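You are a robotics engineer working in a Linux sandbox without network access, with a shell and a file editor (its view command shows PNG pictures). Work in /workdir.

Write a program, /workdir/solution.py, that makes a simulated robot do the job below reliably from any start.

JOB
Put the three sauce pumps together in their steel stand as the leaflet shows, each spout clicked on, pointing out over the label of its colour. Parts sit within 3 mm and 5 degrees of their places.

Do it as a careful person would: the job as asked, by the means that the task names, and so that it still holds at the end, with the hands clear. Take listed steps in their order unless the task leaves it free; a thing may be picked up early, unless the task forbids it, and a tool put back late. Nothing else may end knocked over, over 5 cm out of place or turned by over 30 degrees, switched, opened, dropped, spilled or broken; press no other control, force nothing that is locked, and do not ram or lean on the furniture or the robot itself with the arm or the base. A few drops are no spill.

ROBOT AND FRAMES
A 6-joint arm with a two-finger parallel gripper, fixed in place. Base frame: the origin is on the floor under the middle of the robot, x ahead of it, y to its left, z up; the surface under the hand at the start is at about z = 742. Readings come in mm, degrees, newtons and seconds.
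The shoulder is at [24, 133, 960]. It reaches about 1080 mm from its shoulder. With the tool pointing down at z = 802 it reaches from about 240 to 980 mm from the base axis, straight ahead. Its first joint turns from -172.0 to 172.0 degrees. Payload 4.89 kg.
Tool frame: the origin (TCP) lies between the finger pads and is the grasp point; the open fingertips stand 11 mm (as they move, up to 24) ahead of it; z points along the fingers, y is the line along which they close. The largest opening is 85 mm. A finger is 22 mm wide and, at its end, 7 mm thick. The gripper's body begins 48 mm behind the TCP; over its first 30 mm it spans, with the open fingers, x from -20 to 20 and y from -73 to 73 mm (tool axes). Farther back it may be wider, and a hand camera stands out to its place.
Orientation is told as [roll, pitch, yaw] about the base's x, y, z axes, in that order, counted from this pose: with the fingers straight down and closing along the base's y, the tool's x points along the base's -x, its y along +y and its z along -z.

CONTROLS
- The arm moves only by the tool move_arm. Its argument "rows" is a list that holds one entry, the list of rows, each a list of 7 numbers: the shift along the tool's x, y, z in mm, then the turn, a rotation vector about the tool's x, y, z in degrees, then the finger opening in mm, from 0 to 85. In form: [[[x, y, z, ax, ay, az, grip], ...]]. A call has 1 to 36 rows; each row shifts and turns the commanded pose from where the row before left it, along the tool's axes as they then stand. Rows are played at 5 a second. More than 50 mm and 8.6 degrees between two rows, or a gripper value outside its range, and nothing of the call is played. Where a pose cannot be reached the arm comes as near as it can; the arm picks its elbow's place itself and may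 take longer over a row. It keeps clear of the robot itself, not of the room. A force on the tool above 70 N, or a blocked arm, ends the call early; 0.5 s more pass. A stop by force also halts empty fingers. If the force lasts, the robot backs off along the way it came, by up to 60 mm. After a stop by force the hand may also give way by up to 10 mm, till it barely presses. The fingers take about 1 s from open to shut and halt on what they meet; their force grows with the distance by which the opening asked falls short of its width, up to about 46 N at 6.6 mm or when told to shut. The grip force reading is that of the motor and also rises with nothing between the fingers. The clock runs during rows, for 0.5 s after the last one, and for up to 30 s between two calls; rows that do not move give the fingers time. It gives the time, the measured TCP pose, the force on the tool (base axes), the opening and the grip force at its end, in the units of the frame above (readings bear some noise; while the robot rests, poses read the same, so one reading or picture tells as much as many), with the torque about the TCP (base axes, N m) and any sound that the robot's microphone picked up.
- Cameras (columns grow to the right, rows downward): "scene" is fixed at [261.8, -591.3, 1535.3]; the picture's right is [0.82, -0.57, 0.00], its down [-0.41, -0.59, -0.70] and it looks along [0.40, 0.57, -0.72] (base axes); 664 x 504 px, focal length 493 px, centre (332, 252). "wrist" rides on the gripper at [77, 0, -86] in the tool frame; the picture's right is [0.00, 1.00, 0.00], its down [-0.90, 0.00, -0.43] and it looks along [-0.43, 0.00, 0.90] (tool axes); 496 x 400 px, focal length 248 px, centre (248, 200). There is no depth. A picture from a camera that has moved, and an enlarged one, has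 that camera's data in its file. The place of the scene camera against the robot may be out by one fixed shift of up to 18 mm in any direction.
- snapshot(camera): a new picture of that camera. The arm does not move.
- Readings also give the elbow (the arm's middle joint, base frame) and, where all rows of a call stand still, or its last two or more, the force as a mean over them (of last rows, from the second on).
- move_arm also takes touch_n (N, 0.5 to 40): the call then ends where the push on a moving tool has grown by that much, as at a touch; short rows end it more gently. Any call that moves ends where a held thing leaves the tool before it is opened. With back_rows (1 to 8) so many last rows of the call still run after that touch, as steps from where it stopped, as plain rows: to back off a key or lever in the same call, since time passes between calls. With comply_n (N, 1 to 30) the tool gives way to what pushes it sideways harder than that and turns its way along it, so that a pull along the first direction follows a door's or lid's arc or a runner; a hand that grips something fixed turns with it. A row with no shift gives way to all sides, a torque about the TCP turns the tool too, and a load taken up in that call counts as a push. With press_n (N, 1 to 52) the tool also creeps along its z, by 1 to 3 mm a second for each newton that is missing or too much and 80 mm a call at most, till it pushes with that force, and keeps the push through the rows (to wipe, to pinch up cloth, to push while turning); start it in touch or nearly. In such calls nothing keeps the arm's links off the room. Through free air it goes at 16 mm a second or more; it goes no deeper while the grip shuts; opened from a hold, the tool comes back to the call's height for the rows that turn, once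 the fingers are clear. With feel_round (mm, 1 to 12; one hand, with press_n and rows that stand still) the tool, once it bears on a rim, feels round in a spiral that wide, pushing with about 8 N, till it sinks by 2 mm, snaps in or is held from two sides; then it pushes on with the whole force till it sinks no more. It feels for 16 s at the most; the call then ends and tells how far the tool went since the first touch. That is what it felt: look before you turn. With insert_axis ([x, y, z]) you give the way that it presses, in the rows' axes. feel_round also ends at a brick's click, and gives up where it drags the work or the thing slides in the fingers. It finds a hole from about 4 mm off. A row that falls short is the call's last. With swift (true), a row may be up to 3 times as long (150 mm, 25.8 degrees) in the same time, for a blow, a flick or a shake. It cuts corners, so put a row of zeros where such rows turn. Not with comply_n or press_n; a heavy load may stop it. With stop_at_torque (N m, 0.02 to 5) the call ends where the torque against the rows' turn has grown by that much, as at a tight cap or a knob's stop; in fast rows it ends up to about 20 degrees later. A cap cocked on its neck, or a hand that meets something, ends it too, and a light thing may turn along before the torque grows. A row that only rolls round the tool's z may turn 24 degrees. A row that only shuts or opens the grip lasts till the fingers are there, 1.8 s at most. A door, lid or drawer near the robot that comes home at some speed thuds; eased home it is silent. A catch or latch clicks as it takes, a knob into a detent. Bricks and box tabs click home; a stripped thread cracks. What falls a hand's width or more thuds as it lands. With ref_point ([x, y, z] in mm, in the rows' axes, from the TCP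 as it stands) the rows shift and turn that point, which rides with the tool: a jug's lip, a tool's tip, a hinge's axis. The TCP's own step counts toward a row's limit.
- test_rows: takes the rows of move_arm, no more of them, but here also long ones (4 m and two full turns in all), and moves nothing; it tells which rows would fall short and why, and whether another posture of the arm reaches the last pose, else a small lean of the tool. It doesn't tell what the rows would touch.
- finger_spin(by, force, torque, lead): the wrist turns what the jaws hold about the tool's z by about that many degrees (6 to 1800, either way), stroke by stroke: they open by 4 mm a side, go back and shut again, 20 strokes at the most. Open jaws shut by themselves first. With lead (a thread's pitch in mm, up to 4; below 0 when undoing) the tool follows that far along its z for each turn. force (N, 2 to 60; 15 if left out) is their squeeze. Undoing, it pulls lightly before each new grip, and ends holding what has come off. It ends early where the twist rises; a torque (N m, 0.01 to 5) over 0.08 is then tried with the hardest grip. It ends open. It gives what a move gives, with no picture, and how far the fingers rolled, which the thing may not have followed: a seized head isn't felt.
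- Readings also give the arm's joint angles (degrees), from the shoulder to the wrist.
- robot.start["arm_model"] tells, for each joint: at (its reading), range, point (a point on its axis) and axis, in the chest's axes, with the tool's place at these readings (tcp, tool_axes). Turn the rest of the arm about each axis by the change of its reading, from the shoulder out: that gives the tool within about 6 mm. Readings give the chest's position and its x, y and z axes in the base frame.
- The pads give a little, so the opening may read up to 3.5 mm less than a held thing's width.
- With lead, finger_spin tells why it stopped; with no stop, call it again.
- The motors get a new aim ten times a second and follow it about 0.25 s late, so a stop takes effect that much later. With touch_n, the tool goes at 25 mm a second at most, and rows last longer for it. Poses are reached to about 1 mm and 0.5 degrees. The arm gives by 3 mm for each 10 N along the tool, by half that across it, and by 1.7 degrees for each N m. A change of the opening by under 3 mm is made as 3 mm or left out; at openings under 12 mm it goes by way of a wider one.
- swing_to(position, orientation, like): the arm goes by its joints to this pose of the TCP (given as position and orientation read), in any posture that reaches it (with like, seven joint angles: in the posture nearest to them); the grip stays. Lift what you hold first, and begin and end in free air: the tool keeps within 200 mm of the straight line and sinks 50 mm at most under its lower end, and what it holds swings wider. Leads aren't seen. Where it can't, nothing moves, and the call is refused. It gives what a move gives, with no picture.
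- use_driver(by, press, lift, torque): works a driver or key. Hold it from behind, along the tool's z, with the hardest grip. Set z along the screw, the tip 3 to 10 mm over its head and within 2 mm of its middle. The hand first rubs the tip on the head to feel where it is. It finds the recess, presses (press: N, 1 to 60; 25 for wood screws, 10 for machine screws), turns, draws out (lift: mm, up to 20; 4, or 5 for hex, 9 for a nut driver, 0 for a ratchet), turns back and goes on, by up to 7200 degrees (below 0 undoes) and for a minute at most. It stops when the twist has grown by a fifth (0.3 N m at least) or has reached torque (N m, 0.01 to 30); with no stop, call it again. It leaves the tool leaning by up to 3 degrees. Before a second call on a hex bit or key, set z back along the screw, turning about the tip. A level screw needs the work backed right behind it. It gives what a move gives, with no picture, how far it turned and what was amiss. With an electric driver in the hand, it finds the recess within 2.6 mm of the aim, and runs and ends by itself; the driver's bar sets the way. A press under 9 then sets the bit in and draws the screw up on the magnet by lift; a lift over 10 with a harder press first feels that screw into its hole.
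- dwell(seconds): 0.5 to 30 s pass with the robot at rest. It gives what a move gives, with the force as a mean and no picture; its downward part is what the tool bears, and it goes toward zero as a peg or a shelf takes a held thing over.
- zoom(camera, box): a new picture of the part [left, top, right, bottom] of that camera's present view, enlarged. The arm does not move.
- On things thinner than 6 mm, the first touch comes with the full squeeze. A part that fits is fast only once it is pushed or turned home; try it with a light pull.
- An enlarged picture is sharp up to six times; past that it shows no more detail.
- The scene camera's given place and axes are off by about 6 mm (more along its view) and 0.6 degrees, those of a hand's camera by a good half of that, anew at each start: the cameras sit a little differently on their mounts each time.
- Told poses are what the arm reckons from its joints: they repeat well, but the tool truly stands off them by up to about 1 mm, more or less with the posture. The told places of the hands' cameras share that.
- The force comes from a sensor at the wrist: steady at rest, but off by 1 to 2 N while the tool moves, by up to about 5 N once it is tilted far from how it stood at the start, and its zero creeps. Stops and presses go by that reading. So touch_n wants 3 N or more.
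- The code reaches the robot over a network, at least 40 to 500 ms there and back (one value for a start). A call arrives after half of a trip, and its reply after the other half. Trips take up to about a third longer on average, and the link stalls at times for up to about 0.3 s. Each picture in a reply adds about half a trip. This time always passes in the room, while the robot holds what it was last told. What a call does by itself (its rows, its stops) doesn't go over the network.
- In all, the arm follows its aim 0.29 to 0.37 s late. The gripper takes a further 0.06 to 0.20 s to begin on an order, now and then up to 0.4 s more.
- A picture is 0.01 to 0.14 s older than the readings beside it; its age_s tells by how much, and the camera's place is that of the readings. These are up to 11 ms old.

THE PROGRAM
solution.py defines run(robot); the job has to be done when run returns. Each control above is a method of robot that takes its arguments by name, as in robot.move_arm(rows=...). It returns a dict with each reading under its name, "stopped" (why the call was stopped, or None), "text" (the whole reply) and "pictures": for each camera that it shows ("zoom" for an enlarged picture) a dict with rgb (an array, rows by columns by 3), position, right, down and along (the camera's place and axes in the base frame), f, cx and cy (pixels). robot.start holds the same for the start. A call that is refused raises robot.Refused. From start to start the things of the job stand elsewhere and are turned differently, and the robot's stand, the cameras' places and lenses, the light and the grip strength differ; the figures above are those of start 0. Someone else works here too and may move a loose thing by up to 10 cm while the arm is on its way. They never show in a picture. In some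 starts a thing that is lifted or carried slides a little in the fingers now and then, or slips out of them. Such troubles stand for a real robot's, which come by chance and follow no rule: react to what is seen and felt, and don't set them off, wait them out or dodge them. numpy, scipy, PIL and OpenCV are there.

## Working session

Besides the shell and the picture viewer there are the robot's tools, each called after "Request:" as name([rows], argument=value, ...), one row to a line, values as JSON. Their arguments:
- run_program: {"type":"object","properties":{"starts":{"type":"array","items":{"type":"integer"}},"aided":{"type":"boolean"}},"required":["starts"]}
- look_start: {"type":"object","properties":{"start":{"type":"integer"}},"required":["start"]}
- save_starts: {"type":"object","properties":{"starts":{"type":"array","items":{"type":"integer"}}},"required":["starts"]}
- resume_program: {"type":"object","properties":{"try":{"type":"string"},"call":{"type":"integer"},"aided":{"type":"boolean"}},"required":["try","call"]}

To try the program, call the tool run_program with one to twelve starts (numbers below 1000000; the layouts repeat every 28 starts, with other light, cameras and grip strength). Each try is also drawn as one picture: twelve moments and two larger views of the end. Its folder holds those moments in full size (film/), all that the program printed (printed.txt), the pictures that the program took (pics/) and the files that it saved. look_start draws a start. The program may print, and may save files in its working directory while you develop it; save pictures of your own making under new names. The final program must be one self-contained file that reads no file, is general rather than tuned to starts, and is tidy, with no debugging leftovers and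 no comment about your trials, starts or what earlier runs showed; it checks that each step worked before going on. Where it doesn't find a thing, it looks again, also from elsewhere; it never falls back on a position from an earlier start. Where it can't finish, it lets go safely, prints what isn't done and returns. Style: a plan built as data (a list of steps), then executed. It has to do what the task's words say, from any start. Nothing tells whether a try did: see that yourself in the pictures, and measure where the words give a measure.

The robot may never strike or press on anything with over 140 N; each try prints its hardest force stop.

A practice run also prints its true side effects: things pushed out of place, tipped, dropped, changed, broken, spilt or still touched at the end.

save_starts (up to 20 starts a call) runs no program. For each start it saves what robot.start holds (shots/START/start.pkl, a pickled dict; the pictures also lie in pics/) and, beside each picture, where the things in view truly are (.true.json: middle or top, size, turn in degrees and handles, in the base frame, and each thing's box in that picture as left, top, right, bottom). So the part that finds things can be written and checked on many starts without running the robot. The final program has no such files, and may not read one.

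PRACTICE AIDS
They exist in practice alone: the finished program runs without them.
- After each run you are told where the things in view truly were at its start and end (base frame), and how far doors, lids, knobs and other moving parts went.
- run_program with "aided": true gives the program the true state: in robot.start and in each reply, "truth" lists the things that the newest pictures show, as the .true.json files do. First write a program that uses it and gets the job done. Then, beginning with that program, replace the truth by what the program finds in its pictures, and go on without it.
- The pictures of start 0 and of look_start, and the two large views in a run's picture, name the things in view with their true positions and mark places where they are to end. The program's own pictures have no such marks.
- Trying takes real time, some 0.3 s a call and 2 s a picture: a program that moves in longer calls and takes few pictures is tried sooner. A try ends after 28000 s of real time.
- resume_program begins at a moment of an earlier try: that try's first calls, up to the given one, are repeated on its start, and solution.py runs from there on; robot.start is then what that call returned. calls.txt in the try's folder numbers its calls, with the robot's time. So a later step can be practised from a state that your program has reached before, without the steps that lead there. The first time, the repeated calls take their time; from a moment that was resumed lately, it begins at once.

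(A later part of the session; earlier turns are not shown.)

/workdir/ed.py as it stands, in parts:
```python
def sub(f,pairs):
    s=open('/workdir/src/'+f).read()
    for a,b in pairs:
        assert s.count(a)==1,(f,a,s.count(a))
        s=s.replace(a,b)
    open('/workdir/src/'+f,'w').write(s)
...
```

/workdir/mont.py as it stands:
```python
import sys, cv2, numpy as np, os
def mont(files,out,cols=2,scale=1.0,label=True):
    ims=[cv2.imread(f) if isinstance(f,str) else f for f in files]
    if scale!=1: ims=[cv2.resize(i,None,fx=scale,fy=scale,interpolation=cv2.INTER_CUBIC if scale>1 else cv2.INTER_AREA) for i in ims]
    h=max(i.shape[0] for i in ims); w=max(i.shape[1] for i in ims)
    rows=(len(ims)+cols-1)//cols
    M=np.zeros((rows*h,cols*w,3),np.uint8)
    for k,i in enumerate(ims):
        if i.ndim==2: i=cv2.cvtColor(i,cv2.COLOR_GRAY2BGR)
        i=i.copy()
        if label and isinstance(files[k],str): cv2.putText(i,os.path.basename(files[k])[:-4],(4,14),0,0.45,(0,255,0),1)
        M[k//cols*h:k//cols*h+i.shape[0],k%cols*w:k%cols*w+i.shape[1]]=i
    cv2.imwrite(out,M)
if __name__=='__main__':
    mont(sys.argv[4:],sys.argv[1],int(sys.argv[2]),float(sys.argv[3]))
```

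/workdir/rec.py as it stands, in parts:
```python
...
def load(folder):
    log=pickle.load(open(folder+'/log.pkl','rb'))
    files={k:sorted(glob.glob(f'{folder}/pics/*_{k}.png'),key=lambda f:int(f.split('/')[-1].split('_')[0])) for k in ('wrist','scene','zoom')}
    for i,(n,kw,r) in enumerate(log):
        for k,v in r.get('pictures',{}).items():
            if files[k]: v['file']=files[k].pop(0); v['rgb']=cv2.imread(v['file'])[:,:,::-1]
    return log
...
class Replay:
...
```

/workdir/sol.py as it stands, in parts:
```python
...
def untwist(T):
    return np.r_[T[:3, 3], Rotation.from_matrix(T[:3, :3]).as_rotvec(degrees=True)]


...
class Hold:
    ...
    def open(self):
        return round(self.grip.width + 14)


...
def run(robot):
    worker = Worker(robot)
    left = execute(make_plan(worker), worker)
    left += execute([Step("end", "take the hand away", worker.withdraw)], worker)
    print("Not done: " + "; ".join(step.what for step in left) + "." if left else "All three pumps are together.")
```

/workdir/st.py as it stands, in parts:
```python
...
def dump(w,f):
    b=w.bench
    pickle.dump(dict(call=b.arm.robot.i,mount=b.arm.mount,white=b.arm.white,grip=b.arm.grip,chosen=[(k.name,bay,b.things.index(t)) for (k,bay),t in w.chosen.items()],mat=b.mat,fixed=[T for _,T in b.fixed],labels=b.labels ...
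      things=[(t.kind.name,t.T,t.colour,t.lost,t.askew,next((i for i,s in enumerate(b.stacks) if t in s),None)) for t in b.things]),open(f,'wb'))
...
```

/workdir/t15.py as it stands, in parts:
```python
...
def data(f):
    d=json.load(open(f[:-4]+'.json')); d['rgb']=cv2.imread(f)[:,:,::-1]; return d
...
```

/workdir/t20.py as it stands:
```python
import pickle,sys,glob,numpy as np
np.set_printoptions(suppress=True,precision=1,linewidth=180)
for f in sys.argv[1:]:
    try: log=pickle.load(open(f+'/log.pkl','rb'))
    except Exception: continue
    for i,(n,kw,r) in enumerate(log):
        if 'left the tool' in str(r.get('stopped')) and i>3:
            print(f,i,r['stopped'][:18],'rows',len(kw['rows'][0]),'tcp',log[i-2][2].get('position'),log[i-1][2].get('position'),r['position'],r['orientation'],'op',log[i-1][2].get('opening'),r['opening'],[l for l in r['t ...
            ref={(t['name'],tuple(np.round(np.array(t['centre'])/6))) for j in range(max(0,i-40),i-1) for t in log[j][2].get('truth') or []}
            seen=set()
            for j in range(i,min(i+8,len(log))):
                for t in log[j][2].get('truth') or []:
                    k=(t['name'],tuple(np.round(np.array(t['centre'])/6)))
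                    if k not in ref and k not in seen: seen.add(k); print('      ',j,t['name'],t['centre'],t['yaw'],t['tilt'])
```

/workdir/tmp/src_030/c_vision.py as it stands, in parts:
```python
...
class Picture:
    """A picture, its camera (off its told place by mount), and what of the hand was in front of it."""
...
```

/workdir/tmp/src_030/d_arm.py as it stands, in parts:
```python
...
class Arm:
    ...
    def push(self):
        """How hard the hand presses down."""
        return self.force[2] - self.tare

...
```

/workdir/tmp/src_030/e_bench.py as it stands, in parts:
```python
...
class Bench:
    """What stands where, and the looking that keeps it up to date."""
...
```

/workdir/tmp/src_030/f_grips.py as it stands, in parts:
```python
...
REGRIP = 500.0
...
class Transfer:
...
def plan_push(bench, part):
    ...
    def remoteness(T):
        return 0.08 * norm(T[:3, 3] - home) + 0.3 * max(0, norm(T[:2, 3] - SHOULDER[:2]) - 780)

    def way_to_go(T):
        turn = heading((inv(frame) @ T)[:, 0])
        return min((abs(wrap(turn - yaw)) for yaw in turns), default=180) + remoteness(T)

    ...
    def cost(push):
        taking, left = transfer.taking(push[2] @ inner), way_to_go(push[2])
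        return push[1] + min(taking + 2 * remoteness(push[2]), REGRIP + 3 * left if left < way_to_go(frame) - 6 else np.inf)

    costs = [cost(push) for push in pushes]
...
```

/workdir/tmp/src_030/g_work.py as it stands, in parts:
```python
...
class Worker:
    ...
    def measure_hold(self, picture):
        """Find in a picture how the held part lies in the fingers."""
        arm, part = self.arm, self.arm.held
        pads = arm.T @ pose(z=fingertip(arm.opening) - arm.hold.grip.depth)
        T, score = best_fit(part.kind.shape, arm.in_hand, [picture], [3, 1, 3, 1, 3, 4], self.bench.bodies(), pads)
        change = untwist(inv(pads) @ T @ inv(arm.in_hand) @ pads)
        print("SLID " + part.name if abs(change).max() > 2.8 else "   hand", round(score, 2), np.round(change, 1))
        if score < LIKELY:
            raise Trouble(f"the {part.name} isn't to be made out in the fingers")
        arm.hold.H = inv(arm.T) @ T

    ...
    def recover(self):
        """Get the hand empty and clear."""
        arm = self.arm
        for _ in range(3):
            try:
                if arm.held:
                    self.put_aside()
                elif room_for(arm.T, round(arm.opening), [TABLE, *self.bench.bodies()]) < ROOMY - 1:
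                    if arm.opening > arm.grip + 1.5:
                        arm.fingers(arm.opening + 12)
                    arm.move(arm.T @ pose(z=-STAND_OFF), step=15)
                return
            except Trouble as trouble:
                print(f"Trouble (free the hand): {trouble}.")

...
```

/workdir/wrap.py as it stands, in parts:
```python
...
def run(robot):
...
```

```bash
cd /workdir; python - <<'E'
import re,glob
for f in glob.glob('src/*.py'):
    s=open(f).read(); o=[]
    for l in s.split('\n'):
        if re.match(r'\s*print\(',l) and 'Trouble (' not in l and 'Not done' not in l:
            l=l.replace('print(','dbg(',1)
        o.append(l)
    open(f,'w').write('\n'.join(o))
from ed import sub
sub('src/g_work.py',[('''        change = untwist(inv(pads) @ T @ inv(arm.in_hand) @ pads)
        dbg("SLID " + part.name if abs(change).max() > 2.8 else "   hand", round(score, 2), np.round(change, 1))
''','''        dbg("SLID " + part.name if abs(change := untwist(inv(pads) @ T @ inv(arm.in_hand) @ pads)).max() > 2.8 else "   hand", round(score, 2), np.round(change, 1))
''')])
E
cat > build.sh <<'E'
cd /workdir; cat src/[a-z]_*.py > sol.py; grep -v '^\s*dbg(' sol.py > final.py; printf '\n\ndbg = print\n' >> sol.py
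E
sh build.sh; python -c "import final, sol"; python -m pyflakes final.py 2>&1 | head; wc final.py; awk 'length>120' final.py | wc -l; cat t13.py hook3.py
```

```text
python3.13: No module named pyflakes
 1799 10595 84790 final.py
1
from sol import *
import sol,pickle,sys,time
np.set_printoptions(suppress=True,precision=1,linewidth=180)
K={k.name:k for k in (STAND,DRAINER,LEAFLET,*STACK)}
def pic(p): return Picture(p['data'],pose(),p['white'],(hand_shape(p['opening']),p['handT']))
MID={'lid':[0,COLLAR_OFFSET,13.5],'spout':[0,-22.6,14]}
def err(d,T):
    k=K[d['kind']]; c=apply(T,MID.get(d['kind'],k.shape.centre))
    tr=[t for t in d['truth'] if t['name'].split()[-1]==d['kind'] and norm(np.array(t['centre'])-c)<15]
    if not tr: return None
    t=tr[0]
    return np.r_[c-t['centre'],wrap(heading(T[:,0])-t['yaw'],180) if k.period else 0,tilt(T)-t['tilt'] if t['tilt']<20 else 0]
if __name__=='__main__':
    D=sum([pickle.load(open(f,'rb')) for f in sys.argv[1:]],[]); R={}
    for d in D:
        if d['who']=='grip': continue
        k=K[d['kind']]; P=[pic(p) for p in d['pics']]; o=[(K[n].shape,t) for n,t in d['others']]
        fr=d['frame'] if d['frame'] is not None else pose(*d['T'][:3,3]+[0,0,k.shape.centre[2]])
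        slack=list(d['slack'])
        if d['who']=='measure_hold': slack[5]=4
        if d['who']=='remedy': slack[5]=4
        t0=time.time(); T,s=best_fit(k.shape,d['T'],P,slack,o,fr,**{a:b for a,b in d['kw'].items() if a=='reach'}); dt=time.time()-t0
        e0,e1=err(d,d['result'][0]),err(d,T)
        if e0 is None or e1 is None: continue
        R.setdefault((d['who'],d['kind']),[]).append(np.r_[e0,e1,dt])
        if abs(s-d['result'][1])>0.025 or abs(e1[3])>2.2: print(d['run'][-2:],d['i'],d['who'],d['kind'],round(d['result'][1],2),e0,'->',round(s,2),e1)
    for k,v in sorted(R.items()):
        v=np.array(v); print(k,len(v),np.sqrt((v[:,:5]**2).mean(0)),np.sqrt((v[:,5:10]**2).mean(0)),v[:,10].mean().round(1))
# dump the cases of close fits from replays: python hook3.py out.pkl runs...
import sys,sol,pickle,io,contextlib,time
from rec import *
import numpy as np
out=[]; names={id(k.shape):k.name for k in (sol.STAND,sol.DRAINER,sol.LEAFLET,*sol.STACK)}
def pack(p): return dict(data=dict(rgb=p.rgb.astype('uint8'),position=p.T[:3,3],right=p.T[:3,0],down=p.T[:3,1],along=p.T[:3,2],f=p.f,cx=p.middle[0]+.5,cy=p.middle[1]+.5),handT=p.hand[1],opening=p.opening,white=p.white)
op=sol.Arm.picture
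def picture(s,*a):
    p=op(s,*a); p.opening=round(s.opening); return p
sol.Arm.picture=picture
def truth(): return [R.log[j][2]['truth'] for j in range(R.i+1) if R.log[j][2].get('truth')][-1]
of=sol.fit; seen=set()
def fit(shape,T,pictures,slack,others=(),frame=None,**kw):
    f=sys._getframe(1); chain=[]
    while f and len(chain)<4: chain.append(f.f_code.co_name); f=f.f_back
    r=of(shape,T,pictures,slack,others,frame,**kw)
    who=next((w for w in ('refresh','discover','sightings','measure_hold','remedy','approach','grip') if w in chain),None)
    if who in ('measure_hold','remedy','approach','grip') and (RUN,R.i,who) not in seen:
        seen.add((RUN,R.i,who))
        out.append(dict(run=RUN,i=R.i,who=who,kind=names[id(shape)],T=T.copy(),pics=[pack(p) for p in pictures],slack=slack,others=[(names[id(a)],t.copy()) for a,t in others if id(a) in names],frame=frame,kw=kw,truth=truth(),result=r))
    return r
sol.fit=fit
osi=sol.Bench.sightings; S=[]
def sightings(s,thing,pictures,near,reach):
    S.append(dict(run=RUN,i=R.i,kind=thing.kind.name,colour=thing.colour,pics=[pack(p) for p in pictures],near=near,reach=reach,truth=truth(),mat=s.mat,fixed=[t for _,t in s.fixed],things=[(t.kind.name,t.colour,t.T,t.lost,t is thing) for t in s.things]))
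    return osi(s,thing,pictures,near,reach)
sol.Bench.sightings=sightings
for RUN in sys.argv[2:]:
    R=Replay(RUN); t=time.time()
    with contextlib.redirect_stdout(io.StringIO()):
        try: sol.run(R)
        except End as e: pass
    print(RUN,R.i,len(R.log),len(out),len(S),round(time.time()-t))
pickle.dump(out,open(sys.argv[1],'wb')); pickle.dump(S,open(sys.argv[1]+'.search','wb'))Traceback (most recent call last):
  File "<stdin>", line 10, in <module>
  File "/workdir/ed.py", line 2, in sub
    s=open('/workdir/src/'+f).read()
      ~~~~^^^^^^^^^^^^^^^^^^^
FileNotFoundError: [Errno 2] No such file or directory: '/workdir/src/src/g_work.py'
```

```bash
cd /workdir; python - <<'E'
from ed import sub
sub('g_work.py',[('''        change = untwist(inv(pads) @ T @ inv(arm.in_hand) @ pads)
        dbg("SLID " + part.name if abs(change).max() > 2.8 else "   hand", round(score, 2), np.round(change, 1))
''','''        dbg("SLID " + part.name if abs(change := untwist(inv(pads) @ T @ inv(arm.in_hand) @ pads)).max() > 2.8 else "   hand", round(score, 2), np.round(change, 1))
''')])
sub('f_grips.py',[('''        return push[1] + min(taking + 2 * remoteness(push[2]), REGRIP + 3 * left if left < way_to_go(frame) - 6 else np.inf)
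''','''        partway = REGRIP + 3 * left if left < way_to_go(frame) - 6 else np.inf
        return push[1] + min(taking + 2 * remoteness(push[2]), partway)
''')])
E
sh build.sh; python -c "import final, sol"; awk 'length>120' final.py | wc -l; grep -n "print(" final.py; cp final.py solution.py
```

```text
0
1737:                print(f"Trouble (free the hand): {trouble}.")
1777:            print(f"Trouble ({step.what}): {trouble}.")
1799:    print("Not done: " + "; ".join(step.what for step in left) + "." if left else "All three pumps are together.")
```

Request:
run_program(starts=[100,101,102,103])

```text
start 100: the program ran to its end; ended at 417 s after 121 calls; force stops 0; side effects: none; picture: runs/032_start100/film.png
truly, at the start (base frame, mm): sauce pump stand middle [610.0, 1.0, 766.0], turned -178.0 degrees; sauce pot middle [810.0, 18.0, 786.0], turned 6.0 degrees; pump lid middle [592.0, 169.0, 755.0], turned -85.0 degrees; pump barrel middle [683.0, -121.0, 796.0], turned -164.0 degrees; pump plunger middle [700.0, -321.0, 798.0], turned -98.0 degrees; sauce pot middle [877.0, 252.0, 786.0], turned 3.0 degrees; pump lid middle [751.0, 261.0, 755.0], turned -70.0 degrees; pump barrel middle [470.0, -134.0, 794.0], turned -118.0 degrees; pump plunger middle [762.0, -329.0, 798.0], turned -98.0 degrees; sauce pot middle [741.0, 394.0, 786.0], turned 64.0 degrees; pump lid middle [499.0, 370.0, 753.0], turned 161.0 degrees; pump barrel middle [901.0, -353.0, 794.0], turned -83.0 degrees; pump plunger middle [823.0, -337.0, 798.0], turned -98.0 degrees; red spout middle [593.0, -280.0, 755.0], turned -100.0 degrees; yellow spout middle [486.0, -253.0, 754.0], turned -71.0 degrees; brown spout middle [795.0, -109.0, 755.0], turned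 180.0 degrees
truly, at the end (base frame, mm): sauce pump stand middle [610.0, 1.0, 766.0], turned -178.0 degrees; sauce pot middle [523.0, -2.0, 793.0], turned 2.0 degrees; pump lid middle [592.0, 169.0, 755.0], turned -85.0 degrees; pump barrel middle [683.0, -121.0, 796.0], turned -164.0 degrees; pump plunger middle [700.0, -321.0, 798.0], turned -98.0 degrees; sauce pot middle [1033.0, 290.0, 767.0], turned 30.0 degrees; pump lid middle [703.0, 289.0, 755.0], turned -43.0 degrees; pump barrel middle [470.0, -134.0, 794.0], turned -118.0 degrees; pump plunger middle [762.0, -329.0, 798.0], turned -98.0 degrees; sauce pot middle [695.0, 5.0, 794.0], turned 2.0 degrees; pump lid middle [499.0, 370.0, 753.0], turned 161.0 degrees; pump barrel middle [901.0, -353.0, 794.0], turned -83.0 degrees; pump plunger middle [823.0, -337.0, 798.0], turned -98.0 degrees; red spout middle [593.0, -280.0, 755.0], turned -100.0 degrees; yellow spout middle [486.0, -253.0, 754.0], turned -71.0 degrees; brown spout middle [795.0, -109.0, 755.0], turned 180.0 degrees
Trouble (fit the pot of pump 2): the pot slipped out of the fingers.
Trouble (fit the pot of pump 2): the lid slipped out of the fingers.
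Trouble (fit the pot of pump 2): the pot can't be got at.
Trouble (fit the pot of pump 2): the pot can't be got at.
Trouble (fit the pot of pump 2): the pot can't be got at.
Trouble (fit the pot of pump 2): the pot can't be got at.
Not done: fit the pot of pump 2; fit the lid of pump 1; fit the lid of pump 2; fit the lid of pump 3; fit the barrel of pump 1; fit the barrel of pump 2; fit the barrel of pump 3; fit the plunger of pump 1; fit the plunger of pump 2; fit the plunger of pump 3; fit the spout of pump 1; fit the spout of pump 2; fit the spout of pump 3; look over pump 1; look over pump 2; look over pump 3.

start 101: the program ran to its end; ended at 756 s after 314 calls; force stops 0; side effects: none; picture: runs/032_start101/film.png
truly, at the start (base frame, mm): sauce pump stand middle [472.0, 87.0, 766.0], turned -32.0 degrees; sauce pot middle [694.0, 151.0, 786.0], turned -17.0 degrees; pump lid middle [560.0, 264.0, 755.0], turned -89.0 degrees; pump barrel middle [704.0, 35.0, 796.0], turned 26.0 degrees; pump plunger middle [624.0, -201.0, 798.0], turned -90.0 degrees; sauce pot middle [761.0, 394.0, 786.0], turned 79.0 degrees; pump lid middle [551.0, 369.0, 755.0], turned -100.0 degrees; pump barrel middle [809.0, -270.0, 794.0], turned 69.0 degrees; pump plunger middle [686.0, -201.0, 798.0], turned -90.0 degrees; sauce pot middle [719.0, 530.0, 786.0], turned 60.0 degrees; pump lid middle [538.0, 516.0, 755.0], turned -146.0 degrees; pump barrel middle [578.0, -75.0, 796.0], turned 86.0 degrees; pump plunger middle [748.0, -201.0, 798.0], turned -90.0 degrees; red spout middle [412.0, -139.0, 754.0], turned -71.0 degrees; yellow spout middle [471.0, -230.0, 756.0], turned 73.0 degrees; brown spout middle [503.0, -149.0, 755.0], turned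 180.0 degrees
truly, at the end (base frame, mm): sauce pump stand middle [472.0, 87.0, 766.0], turned -32.0 degrees; sauce pot middle [544.0, 42.0, 794.0], turned 148.0 degrees; pump lid middle [398.0, 132.0, 845.0], turned -32.0 degrees; pump barrel middle [533.0, 23.0, 819.0], turned 21.0 degrees; pump plunger middle [460.0, 69.0, 866.0], turned -77.0 degrees; sauce pot middle [473.0, 87.0, 794.0], turned 148.0 degrees; pump lid middle [472.0, 88.0, 845.0], turned -32.0 degrees; pump barrel middle [386.0, 114.0, 818.0], turned 98.0 degrees; pump plunger middle [386.0, 114.0, 865.0], turned -61.0 degrees; sauce pot middle [399.0, 131.0, 793.0], turned 148.0 degrees; pump lid middle [544.0, 42.0, 846.0], turned -32.0 degrees; pump barrel middle [460.0, 69.0, 818.0], turned 91.0 degrees; pump plunger middle [533.0, 23.0, 866.0], turned -76.0 degrees; red spout middle [374.0, 95.0, 920.0], turned -32.0 degrees; yellow spout middle [448.0, 50.0, 921.0], turned -32.0 degrees; brown spout middle [521.0, 4.0, 922.0], turned -32.0 degrees
Trouble (fit the lid of pump 2): the lid slipped out of the fingers.
Trouble (fit the barrel of pump 3): the barrel slipped out of the fingers.
All three pumps are together.

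start 102: the program ran to its end; ended at 855 s after 278 calls; force stops 0; side effects: none; picture: runs/032_start102/film.png
truly, at the start (base frame, mm): sauce pump stand middle [465.0, -501.0, 766.0], turned -132.0 degrees; sauce pot middle [644.0, -505.0, 786.0], turned 141.0 degrees; pump lid middle [566.0, -287.0, 755.0], turned 71.0 degrees; pump barrel middle [559.0, -598.0, 796.0], turned 41.0 degrees; pump plunger middle [284.0, -727.0, 798.0], turned -130.0 degrees; sauce pot middle [753.0, -387.0, 786.0], turned -153.0 degrees; pump lid middle [675.0, -222.0, 755.0], turned -152.0 degrees; pump barrel middle [511.0, -644.0, 796.0], turned -49.0 degrees; pump plunger middle [332.0, -767.0, 798.0], turned -130.0 degrees; sauce pot middle [900.0, -217.0, 786.0], turned 53.0 degrees; pump lid middle [801.0, -87.0, 754.0], turned 169.0 degrees; pump barrel middle [363.0, -360.0, 794.0], turned 91.0 degrees; pump plunger middle [379.0, -807.0, 798.0], turned -130.0 degrees; red spout middle [231.0, -567.0, 756.0], turned 41.0 degrees; yellow spout middle [213.0, -659.0, 755.0], turned 57.0 degrees; brown spout middle [262.0, -478.0, 754.0], turned -94.0 degrees
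truly, at the end (base frame, mm): sauce pump stand middle [464.0, -500.0, 766.0], turned -132.0 degrees; sauce pot middle [408.0, -566.0, 794.0], turned 49.0 degrees; pump lid middle [654.0, -250.0, 754.0], turned -94.0 degrees; pump barrel middle [559.0, -598.0, 796.0], turned 41.0 degrees; pump plunger middle [284.0, -727.0, 798.0], turned -130.0 degrees; sauce pot middle [464.0, -500.0, 794.0], turned -132.0 degrees; pump lid middle [521.0, -436.0, 846.0], turned -131.0 degrees; pump barrel middle [511.0, -644.0, 796.0], turned -49.0 degrees; pump plunger middle [332.0, -767.0, 798.0], turned -130.0 degrees; sauce pot middle [521.0, -435.0, 794.0], turned 49.0 degrees; pump lid middle [464.0, -500.0, 846.0], turned -132.0 degrees; pump barrel middle [363.0, -360.0, 794.0], turned 91.0 degrees; pump plunger middle [379.0, -807.0, 798.0], turned -130.0 degrees; red spout middle [231.0, -567.0, 756.0], turned 41.0 degrees; yellow spout middle [213.0, -659.0, 755.0], turned 57.0 degrees; brown spout middle [262.0, -478.0, 754.0], turned -94.0 degrees
Trouble (fit the lid of pump 2): the lid slipped out of the fingers.
Trouble (fit the lid of pump 2): the lid slipped out of the fingers.
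Trouble (fit the lid of pump 3): the fingers didn't close on the lid.
Trouble (fit the lid of pump 3): the fingers didn't close on the lid.
Trouble (fit the lid of pump 3): the fingers didn't close on the lid.
Trouble (fit the lid of pump 3): the fingers didn't close on the lid.
Trouble (fit the lid of pump 3): the fingers didn't close on the lid.
Trouble (fit the lid of pump 3): the fingers didn't close on the lid.
Not done: fit the lid of pump 3; fit the barrel of pump 1; fit the barrel of pump 2; fit the barrel of pump 3; fit the plunger of pump 1; fit the plunger of pump 2; fit the plunger of pump 3; fit the spout of pump 1; fit the spout of pump 2; fit the spout of pump 3; look over pump 1; look over pump 2; look over pump 3.

start 103: the program ran to its end; ended at 607 s after 297 calls; force stops 0; side effects: none; picture: runs/032_start103/film.png
truly, at the start (base frame, mm): sauce pump stand middle [671.0, -99.0, 766.0], turned -91.0 degrees; sauce pot middle [843.0, 383.0, 785.0], turned -89.0 degrees; pump lid middle [469.0, 6.0, 753.0], turned -1.0 degrees; pump barrel middle [934.0, -369.0, 794.0], turned -8.0 degrees; pump plunger middle [704.0, -350.0, 798.0], turned -92.0 degrees; sauce pot middle [793.0, 164.0, 786.0], turned -22.0 degrees; pump lid middle [624.0, 138.0, 755.0], turned -164.0 degrees; pump barrel middle [415.0, -160.0, 794.0], turned 117.0 degrees; pump plunger middle [766.0, -352.0, 798.0], turned -92.0 degrees; sauce pot middle [909.0, 242.0, 786.0], turned -14.0 degrees; pump lid middle [654.0, 339.0, 755.0], turned 96.0 degrees; pump barrel middle [827.0, -61.0, 796.0], turned -91.0 degrees; pump plunger middle [828.0, -353.0, 798.0], turned -92.0 degrees; red spout middle [555.0, -294.0, 754.0], turned 120.0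 degrees; yellow spout middle [567.0, -386.0, 755.0], turned -103.0 degrees; brown spout middle [823.0, -183.0, 755.0], turned 7.0 degrees
truly, at the end (base frame, mm): sauce pump stand middle [671.0, -99.0, 766.0], turned -91.0 degrees; sauce pot middle [673.0, -12.0, 794.0], turned -91.0 degrees; pump lid middle [672.0, -99.0, 846.0], turned -90.0 degrees; pump barrel middle [647.0, -185.0, 819.0], turned -9.0 degrees; pump plunger middle [650.0, -12.0, 867.0], turned -76.0 degrees; sauce pot middle [672.0, -98.0, 794.0], turned -91.0 degrees; pump lid middle [672.0, -13.0, 846.0], turned -91.0 degrees; pump barrel middle [649.0, -98.0, 819.0], turned 148.0 degrees; pump plunger middle [648.0, -185.0, 866.0], turned -90.0 degrees; sauce pot middle [670.0, -184.0, 794.0], turned -91.0 degrees; pump lid middle [670.0, -184.0, 846.0], turned -90.0 degrees; pump barrel middle [650.0, -12.0, 819.0], turned -91.0 degrees; pump plunger middle [650.0, -98.0, 866.0], turned -76.0 degrees; red spout middle [627.0, -12.0, 922.0], turned -90.0 degrees; yellow spout middle [627.0, -99.0, 922.0], turned -89.0 degrees; brown spout middle [625.0, -184.0, 922.0], turned -90.0 degrees
All three pumps are together.
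```

View /workdir/runs/032_start100/film.png

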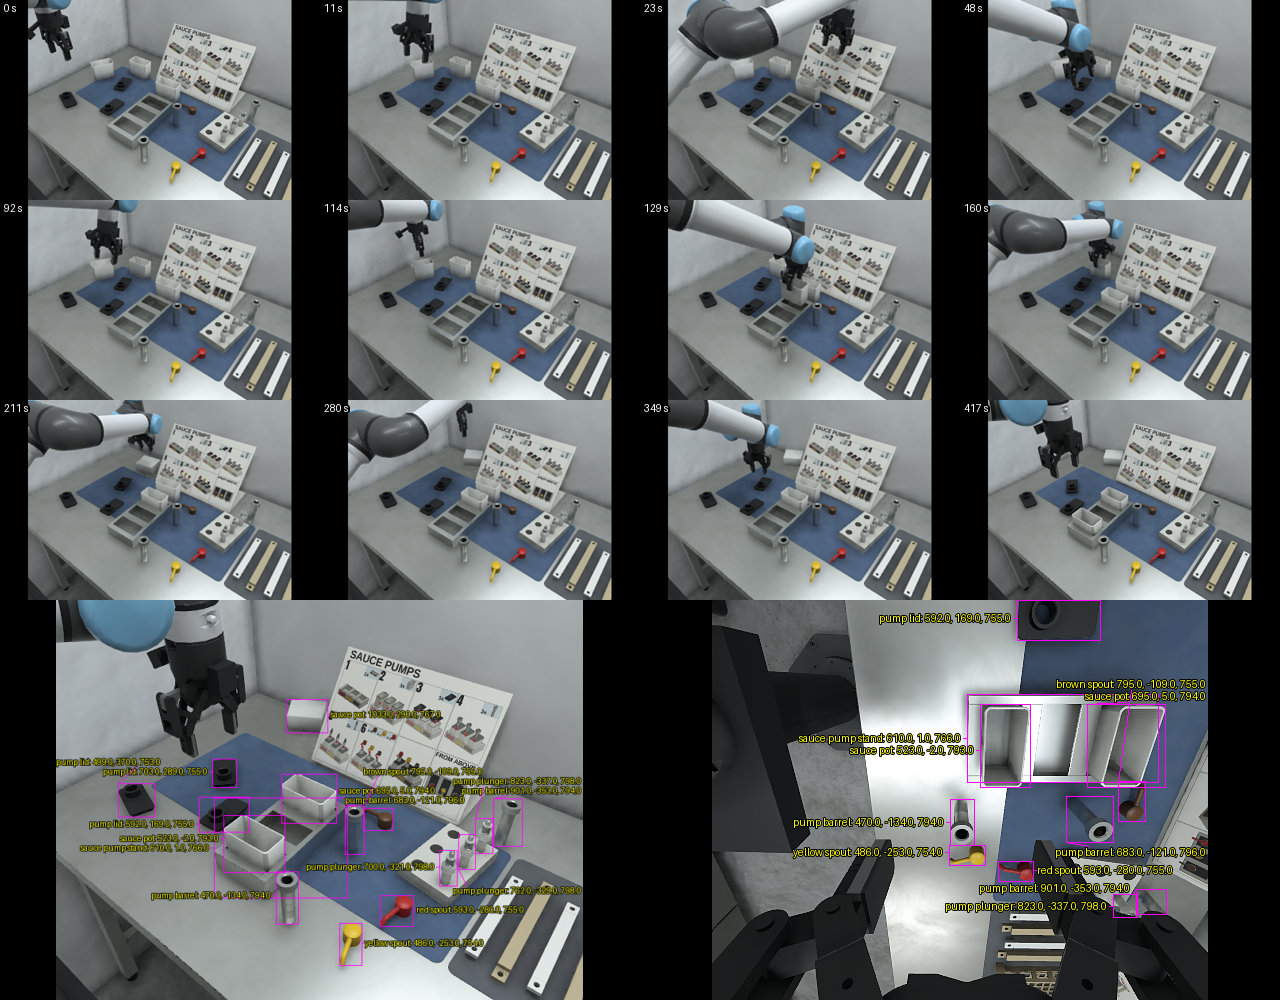

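```bash
cd /workdir; P=runs/032_start102/pics; ls $P/*.png | wc -l; python mont.py tmp/m.png 3 1 $(ls $P/*.png | tail -9); tail -22 runs/032_start102/calls.txt | cut -c1-220; ls runs/032_start102
```

```text
104
257 783.9 s move_arm
258 786.2 s move_arm
259 791.9 s move_arm
260 792.0 s snapshot
261 795.2 s move_arm
262 795.4 s snapshot
263 800.4 s move_arm
264 800.6 s snapshot
265 820.0 s move_arm
266 820.1 s snapshot
267 823.3 s move_arm
268 823.5 s snapshot
269 828.5 s move_arm
270 828.7 s snapshot
271 841.9 s move_arm
272 842.1 s snapshot
273 844.4 s move_arm
274 848.2 s move_arm
275 848.4 s snapshot
276 850.4 s move_arm
277 852.6 s move_arm
278 855.1 s move_arm
calls.txt
film
film.png
pics
printed.txt
solution.py
```

View /workdir/tmp/m.png

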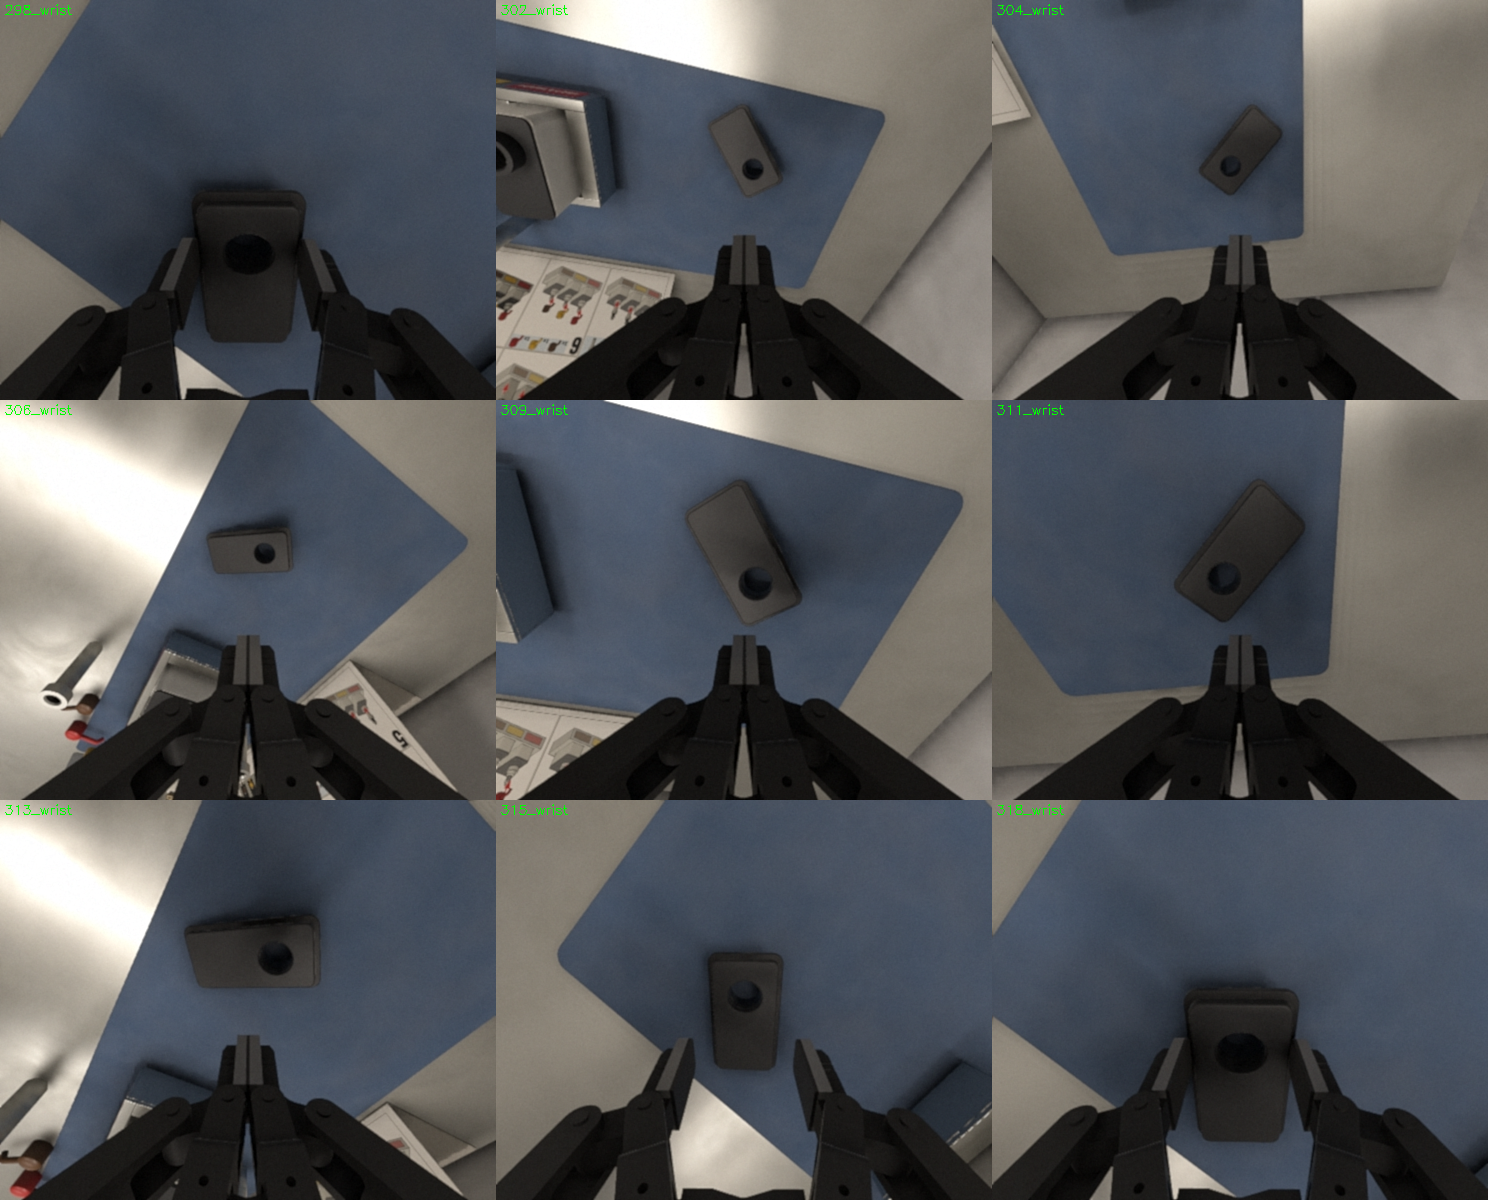

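```bash
cd /workdir; python t20.py runs/02[0-9]_* runs/03[01]_* | cut -c1-230 | tail -90
```

```text
runs/020_start21 47 stopped in row 4:  rows 16 tcp [895.8, 266.4, 825.5] [896.2, 266.3, 859.8] [860.6, 230.5, 957.9] [0.3, 1.7, -1.7] op 57.5 53.7 []
       47 sauce pot [903.0, 265.0, 786.0] -101.0 1
runs/020_start21 129 stopped in row 11: rows 29 tcp [515.8, 271.4, 778.7] [515.5, 271.2, 813.5] [557.8, 137.0, 928.6] [-0.3, -0.1, -57.4] op 38.1 0.0 ['heard: thud']
       129 pump lid [523.0, 192.0, 754.0] 51.0 1
runs/021_start13 48 stopped in row 5:  rows 21 tcp [730.1, 349.0, 825.3] [729.9, 349.0, 859.6] [706.0, 313.8, 957.4] [0.1, -0.2, 15.4] op 57.7 53.2 []
       48 sauce pot [693.0, 443.0, 768.0] 113.0 88
runs/021_start23 64 stopped in row 4:  rows 13 tcp [797.9, 338.2, 826.2] [798.0, 338.4, 860.7] [745.7, 222.0, 898.6] [0.2, 0.1, -7.5] op 57.5 53.2 []
       64 sauce pot [802.0, 398.0, 767.0] -87.0 88
runs/021_start6 103 stopped in row 5:  rows 17 tcp [561.5, 244.3, 778.8] [561.4, 244.2, 813.2] [558.7, 202.5, 898.9] [0.5, 0.6, -43.7] op 38.1 0.0 ['heard: thud']
       103 pump lid [563.0, 223.0, 755.0] -68.0 0
runs/021_start6 277 stopped in row 6:  rows 36 tcp [530.6, -214.9, 770.4] [530.4, -214.7, 805.2] [534.0, -205.4, 971.9] [0.6, 0.5, 108.5] op 32.0 0.0 []
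       277 red spout [432.0, -61.0, 769.0] 47.0 14
       278 red spout [437.0, -65.0, 754.0] 70.0 0
runs/023_start13 4 stopped in row 3:  rows 3 tcp [693.5, 444.4, 818.2] [693.0, 384.6, 814.4] [693.1, 383.3, 814.4] [-0.3, -0.4, 89.6] op 42.7 45.1 []
       4 sauce pot [693.0, 416.0, 767.0] 125.0 88
       5 sauce pot [691.0, 416.0, 767.0] 125.0 88
runs/023_start13 161 stopped in row 5:  rows 22 tcp [581.9, 376.3, 777.6] [582.0, 376.6, 812.8] [579.8, 368.7, 967.6] [1.1, -42.0, -14.7] op 2.8 0.0 []
       161 sauce pot [628.0, 421.0, 767.0] 156.0 88
runs/026_start23 178 stopped in row 10: rows 26 tcp [655.2, 352.4, 778.8] [655.2, 352.2, 813.6] [666.6, 221.1, 938.6] [1.4, -12.9, 26.6] op 2.7 0.0 ['heard: thud']
       178 sauce pot [837.0, 203.0, 779.0] 141.0 90
       179 sauce pot [835.0, 192.0, 768.0] -143.0 88
runs/030_start18 264 stopped in row 7:  rows 7 tcp None [215.1, -549.3, 770.8] [215.2, -550.1, 804.8] [-0.4, 0.7, 130.5] op 32.0 0.0 []
       264 red spout [224.0, -550.0, 754.0] 60.0 0
runs/030_start22 121 stopped in row 5:  rows 7 tcp None [858.2, 28.7, 861.9] [858.1, 28.7, 891.1] [0.2, 0.9, -13.2] op 35.5 0.0 []
runs/030_start22 286 stopped in row 10: rows 26 tcp [482.7, -145.2, 770.0] [482.8, -145.1, 804.8] [483.9, -83.8, 970.0] [0.0, -0.3, -144.8] op 31.8 0.0 ['heard: thud']
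       286 brown spout [526.0, -343.0, 757.0] -41.0 15
       287 brown spout [532.0, -349.0, 754.0] -36.0 4
runs/031_start36 206 stopped in row 7:  rows 7 tcp None [887.6, -325.7, 832.6] [887.7, -325.7, 867.7] [-0.1, -0.1, -31.1] op 25.7 9.5 []
runs/031_start36 228 stopped in row 5:  rows 12 tcp [889.4, -325.0, 832.1] [889.1, -325.0, 866.7] [835.2, -277.1, 981.4] [-0.1, -0.4, -27.1] op 25.7 0.0 ['heard: thud']
       228 pump plunger [936.0, -324.0, 779.0] -93.0 97
       229 pump plunger [951.0, -317.0, 765.0] -80.0 113
runs/031_start38 103 stopped in row 9:  rows 24 tcp [594.8, 389.3, 779.0] [595.0, 389.5, 813.7] [620.5, 237.2, 928.6] [0.2, -0.1, 106.7] op 38.1 0.0 ['heard: thud']
       103 pump lid [601.0, 311.0, 755.0] 35.0 0
```

```bash
cd /workdir; cat > hook4.py <<'E'
# dump sightings cases from replays: python hook4.py out.pkl runs...
import sys,sol,pickle,io,contextlib,time
from rec import *
import numpy as np
oi=sol.Picture.__init__
def init(s,data,*a,**k):
    oi(s,data,*a,**k); s.rgb=np.asarray(data['rgb']).astype('uint8')
sol.Picture.__init__=init
def pack(p): return dict(data=dict(rgb=p.rgb,position=p.T[:3,3],right=p.T[:3,0],down=p.T[:3,1],along=p.T[:3,2],f=p.f,cx=p.middle[0]+.5,cy=p.middle[1]+.5),handT=p.hand[1],opening=p.opening,white=p.white)
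op=sol.Arm.picture
def picture(s,*a):
    p=op(s,*a); p.opening=round(s.opening); return p
sol.Arm.picture=picture
def truth(): return [t for j in range(max(0,R.i-7),R.i+1) for t in R.log[j][2].get('truth') or []]
osi=sol.Bench.sightings; S=[]
def sightings(s,thing,pictures,near,reach):
    S.append(dict(run=RUN,i=R.i,kind=thing.kind.name,colour=thing.colour,pics=[pack(p) for p in pictures],near=near,reach=reach,truth=truth(),mat=s.mat,fixed=[t for _,t in s.fixed],things=[(t.kind.name,t.colour,t.T,t.lost,t is thing) for t in s.things]))
    return osi(s,thing,pictures,near,reach)
sol.Bench.sightings=sightings
for RUN in sys.argv[2:]:
    R=Replay(RUN); t=time.time()
    with contextlib.redirect_stdout(io.StringIO()):
        try: sol.run(R)
        except End as e: pass
    print(RUN,R.i,len(R.log),len(S),round(time.time()-t))
pickle.dump(S,open(sys.argv[1],'wb'))
E
python hook4.py tmp/s36.pkl runs/031_start36; python - <<'E'
import pickle,numpy as np
for n,d in enumerate(pickle.load(open('/workdir/tmp/s36.pkl','rb'))): print(n,d['i'],d['kind'],None if d['near'] is None else np.round(d['near']),d['reach'],len(d['pics']))
E
```

```text
runs/031_start36 311 312 15 331
0 214 plunger [ 888. -326.  771.] 220 3
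1 220 plunger [ 888. -326.  798.] 40 3
2 234 plunger [ 861. -302.  771.] 220 3
3 240 plunger [ 961. -115.  794.] 40 3
4 246 plunger [ 801. -503.  782.] 40 3
5 254 plunger [ 888. -328.  771.] 220 3
6 260 plunger [ 941. -109.  753.] 40 3
7 266 plunger [ 963. -120.  801.] 40 3
8 272 plunger [ 809. -514.  794.] 40 3
9 280 plunger [ 890. -327.  771.] 220 3
10 286 plunger [ 961. -119.  803.] 40 3
11 292 plunger [ 941. -146.  753.] 40 3
12 298 plunger [ 887. -327.  798.] 40 3
13 304 plunger [ 890. -327.  771.] 220 3
14 310 plunger [ 960. -119.  802.] 40 3
```

```bash
cd /workdir; cat runs/032_start100/pics/$(ls runs/032_start100/pics | grep json | sed -n 4p); echo; ls runs/032_start100/pics | head -8; sed -n 1,200p runs/032_start100/calls.txt | awk '{printf "%s:%s:%s ", $1,$2,substr($4,1,4)}'; cat t18.py
```

```text
{"position": [505.2, -243.4, 1133.8], "right": [0.6291, 0.7773, -0.0018], "down": [0.765, -0.6187, 0.1789], "along": [0.1379, -0.1139, -0.9839], "f": 247.5, "cx": 248.0, "cy": 200.0, "age_s": 0.038}
000_scene.json
000_scene.png
000_wrist.json
000_wrist.png
001_scene.json
001_scene.png
003_wrist.json
003_wrist.png
1:0.2:snap 2:5.0:move 3:5.3:snap 4:7.9:move 5:8.2:snap 6:10.7:move 7:11.0:snap 8:13.6:move 9:13.9:snap 10:16.5:move 11:16.8:snap 12:19.4:move 13:19.7:snap 14:22.5:move 15:22.9:snap 16:25.4:move 17:25.7:snap 18:33.4:move 19:33.6:snap 20:42.0:move 21:43.6:move 22:43.9:snap 23:48.4:move 24:48.8:snap 25:53.4:move 26:53.8:snap 27:86.5:move 28:86.8:snap 29:89.4:move 30:89.7:snap 31:92.3:move 32:92.6:snap 33:95.2:move 34:95.5:snap 35:98.1:move 36:98.4:snap 37:101.0:move 38:101.3:snap 39:103.8:move 40:104.1:snap 41:106.7:move 42:107.0:snap 43:113.8:move 44:114.1:snap 45:116.3:move 46:120.2:move 47:120.6:snap 48:123.0:move 49:125.8:move 50:129.4:move 51:129.8:zoom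 52:132.2:move 53:136.8:move 54:138.4:move 55:140.0:move 56:142.4:move 57:142.7:zoom 58:150.3:move 59:150.6:snap 60:152.7:move 61:156.8:move 62:157.1:snap 63:159.5:move 64:162.3:move 65:164.4:move 66:168.2:move 67:168.5:snap 68:171.8:move 69:172.2:snap 70:177.4:move 71:177.9:snap 72:210.7:move 73:211.0:snap 74:214.4:move 75:214.7:snap 76:219.4:move 77:219.7:snap 78:249.5:move 79:251.9:move 80:256.1:move 81:261.9:move 82:263.5:move 83:265.8:move 84:268.0:move 85:271.0:move 86:271.3:snap 87:274.6:move 88:274.9:snap 89:279.8:move 90:280.1:snap 91:312.6:move 92:312.9:snap 93:315.7:move 94:316.0:snap 95:319.8:move 96:320.1:snap 97:348.6:move 98:348.9:snap 99:351.2:move 100:355.2:move 101:355.5:snap 102:358.2:move 103:361.0:move 104:363.5:move 105:365.9:move 106:374.8:move 107:375.1:snap 108:377.2:move 109:381.2:move 110:381.5:snap 111:384.2:move 112:386.9:move 113:390.8:move 114:391.1:zoom 115:393.4:move 116:397.9:move 117:399.5:move 118:401.0:move 119:403.4:move 120:403.7:zoom 121:416.5:move import sys,st,time
from sol import *
np.set_printoptions(suppress=True,precision=0,linewidth=180)
rng=np.random.default_rng(int(sys.argv[2]))
w=st.restore(sys.argv[1]); b=w.bench
part=[t for t in b.loose if t.kind is POT and tilt(t.T)>45][0]
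n=0
def desc(T): return '%s %d'%(apply(inv(b.mat)@T,POT.shape.centre)[:2],heading(T[:,2]))
while n<int(sys.argv[3]):
    if n:
        x,y,yaw=rng.uniform(-150,310),rng.uniform(330,505),rng.uniform(0,360)
        part.T=b.mat@POT.resting(POT.rests[2],yaw,x,y)
        if clearance([part.body],b.bodies(part))<0: continue
    t=time.time(); res=desc(part.T); k=0
    while Transfer(b,part,Place(part.T)).taking(part.T)==np.inf:
        p=plan_push(b,part); k+=1
        if not p or k>6: res+=' NONE'; break
        part.T=p[2]; res+=' |%d/%d| '%(norm((p[1]-p[0])[:3,3]),tilt(p[0]@DOWN))+desc(part.T)
    if k: n+=1; print(res,'%.0f s'%(time.time()-t),flush=True)
```

```bash
cd /workdir; P=runs/032_start100/pics; ls $P/*.png | tail -32 | xargs -n1 basename | tr '\n' ' '; python mont.py tmp/m.png 3 1 $(ls $P/*.png | tail -21 | head -9)
```

```text
037_wrist.png 039_wrist.png 042_wrist.png 044_wrist.png 047_wrist.png 049_wrist.png 052_wrist.png 054_wrist.png 057_wrist.png 061_wrist.png 066_zoom.png 073_zoom.png 076_wrist.png 079_wrist.png 086_wrist.png 088_wrist.png 091_wrist.png 094_wrist.png 096_wrist.png 098_wrist.png 109_wrist.png 111_wrist.png 114_wrist.png 117_wrist.png 119_wrist.png 121_wrist.png 124_wrist.png 127_wrist.png 134_wrist.png 137_wrist.png 141_zoom.png 148_zoom.png 
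```

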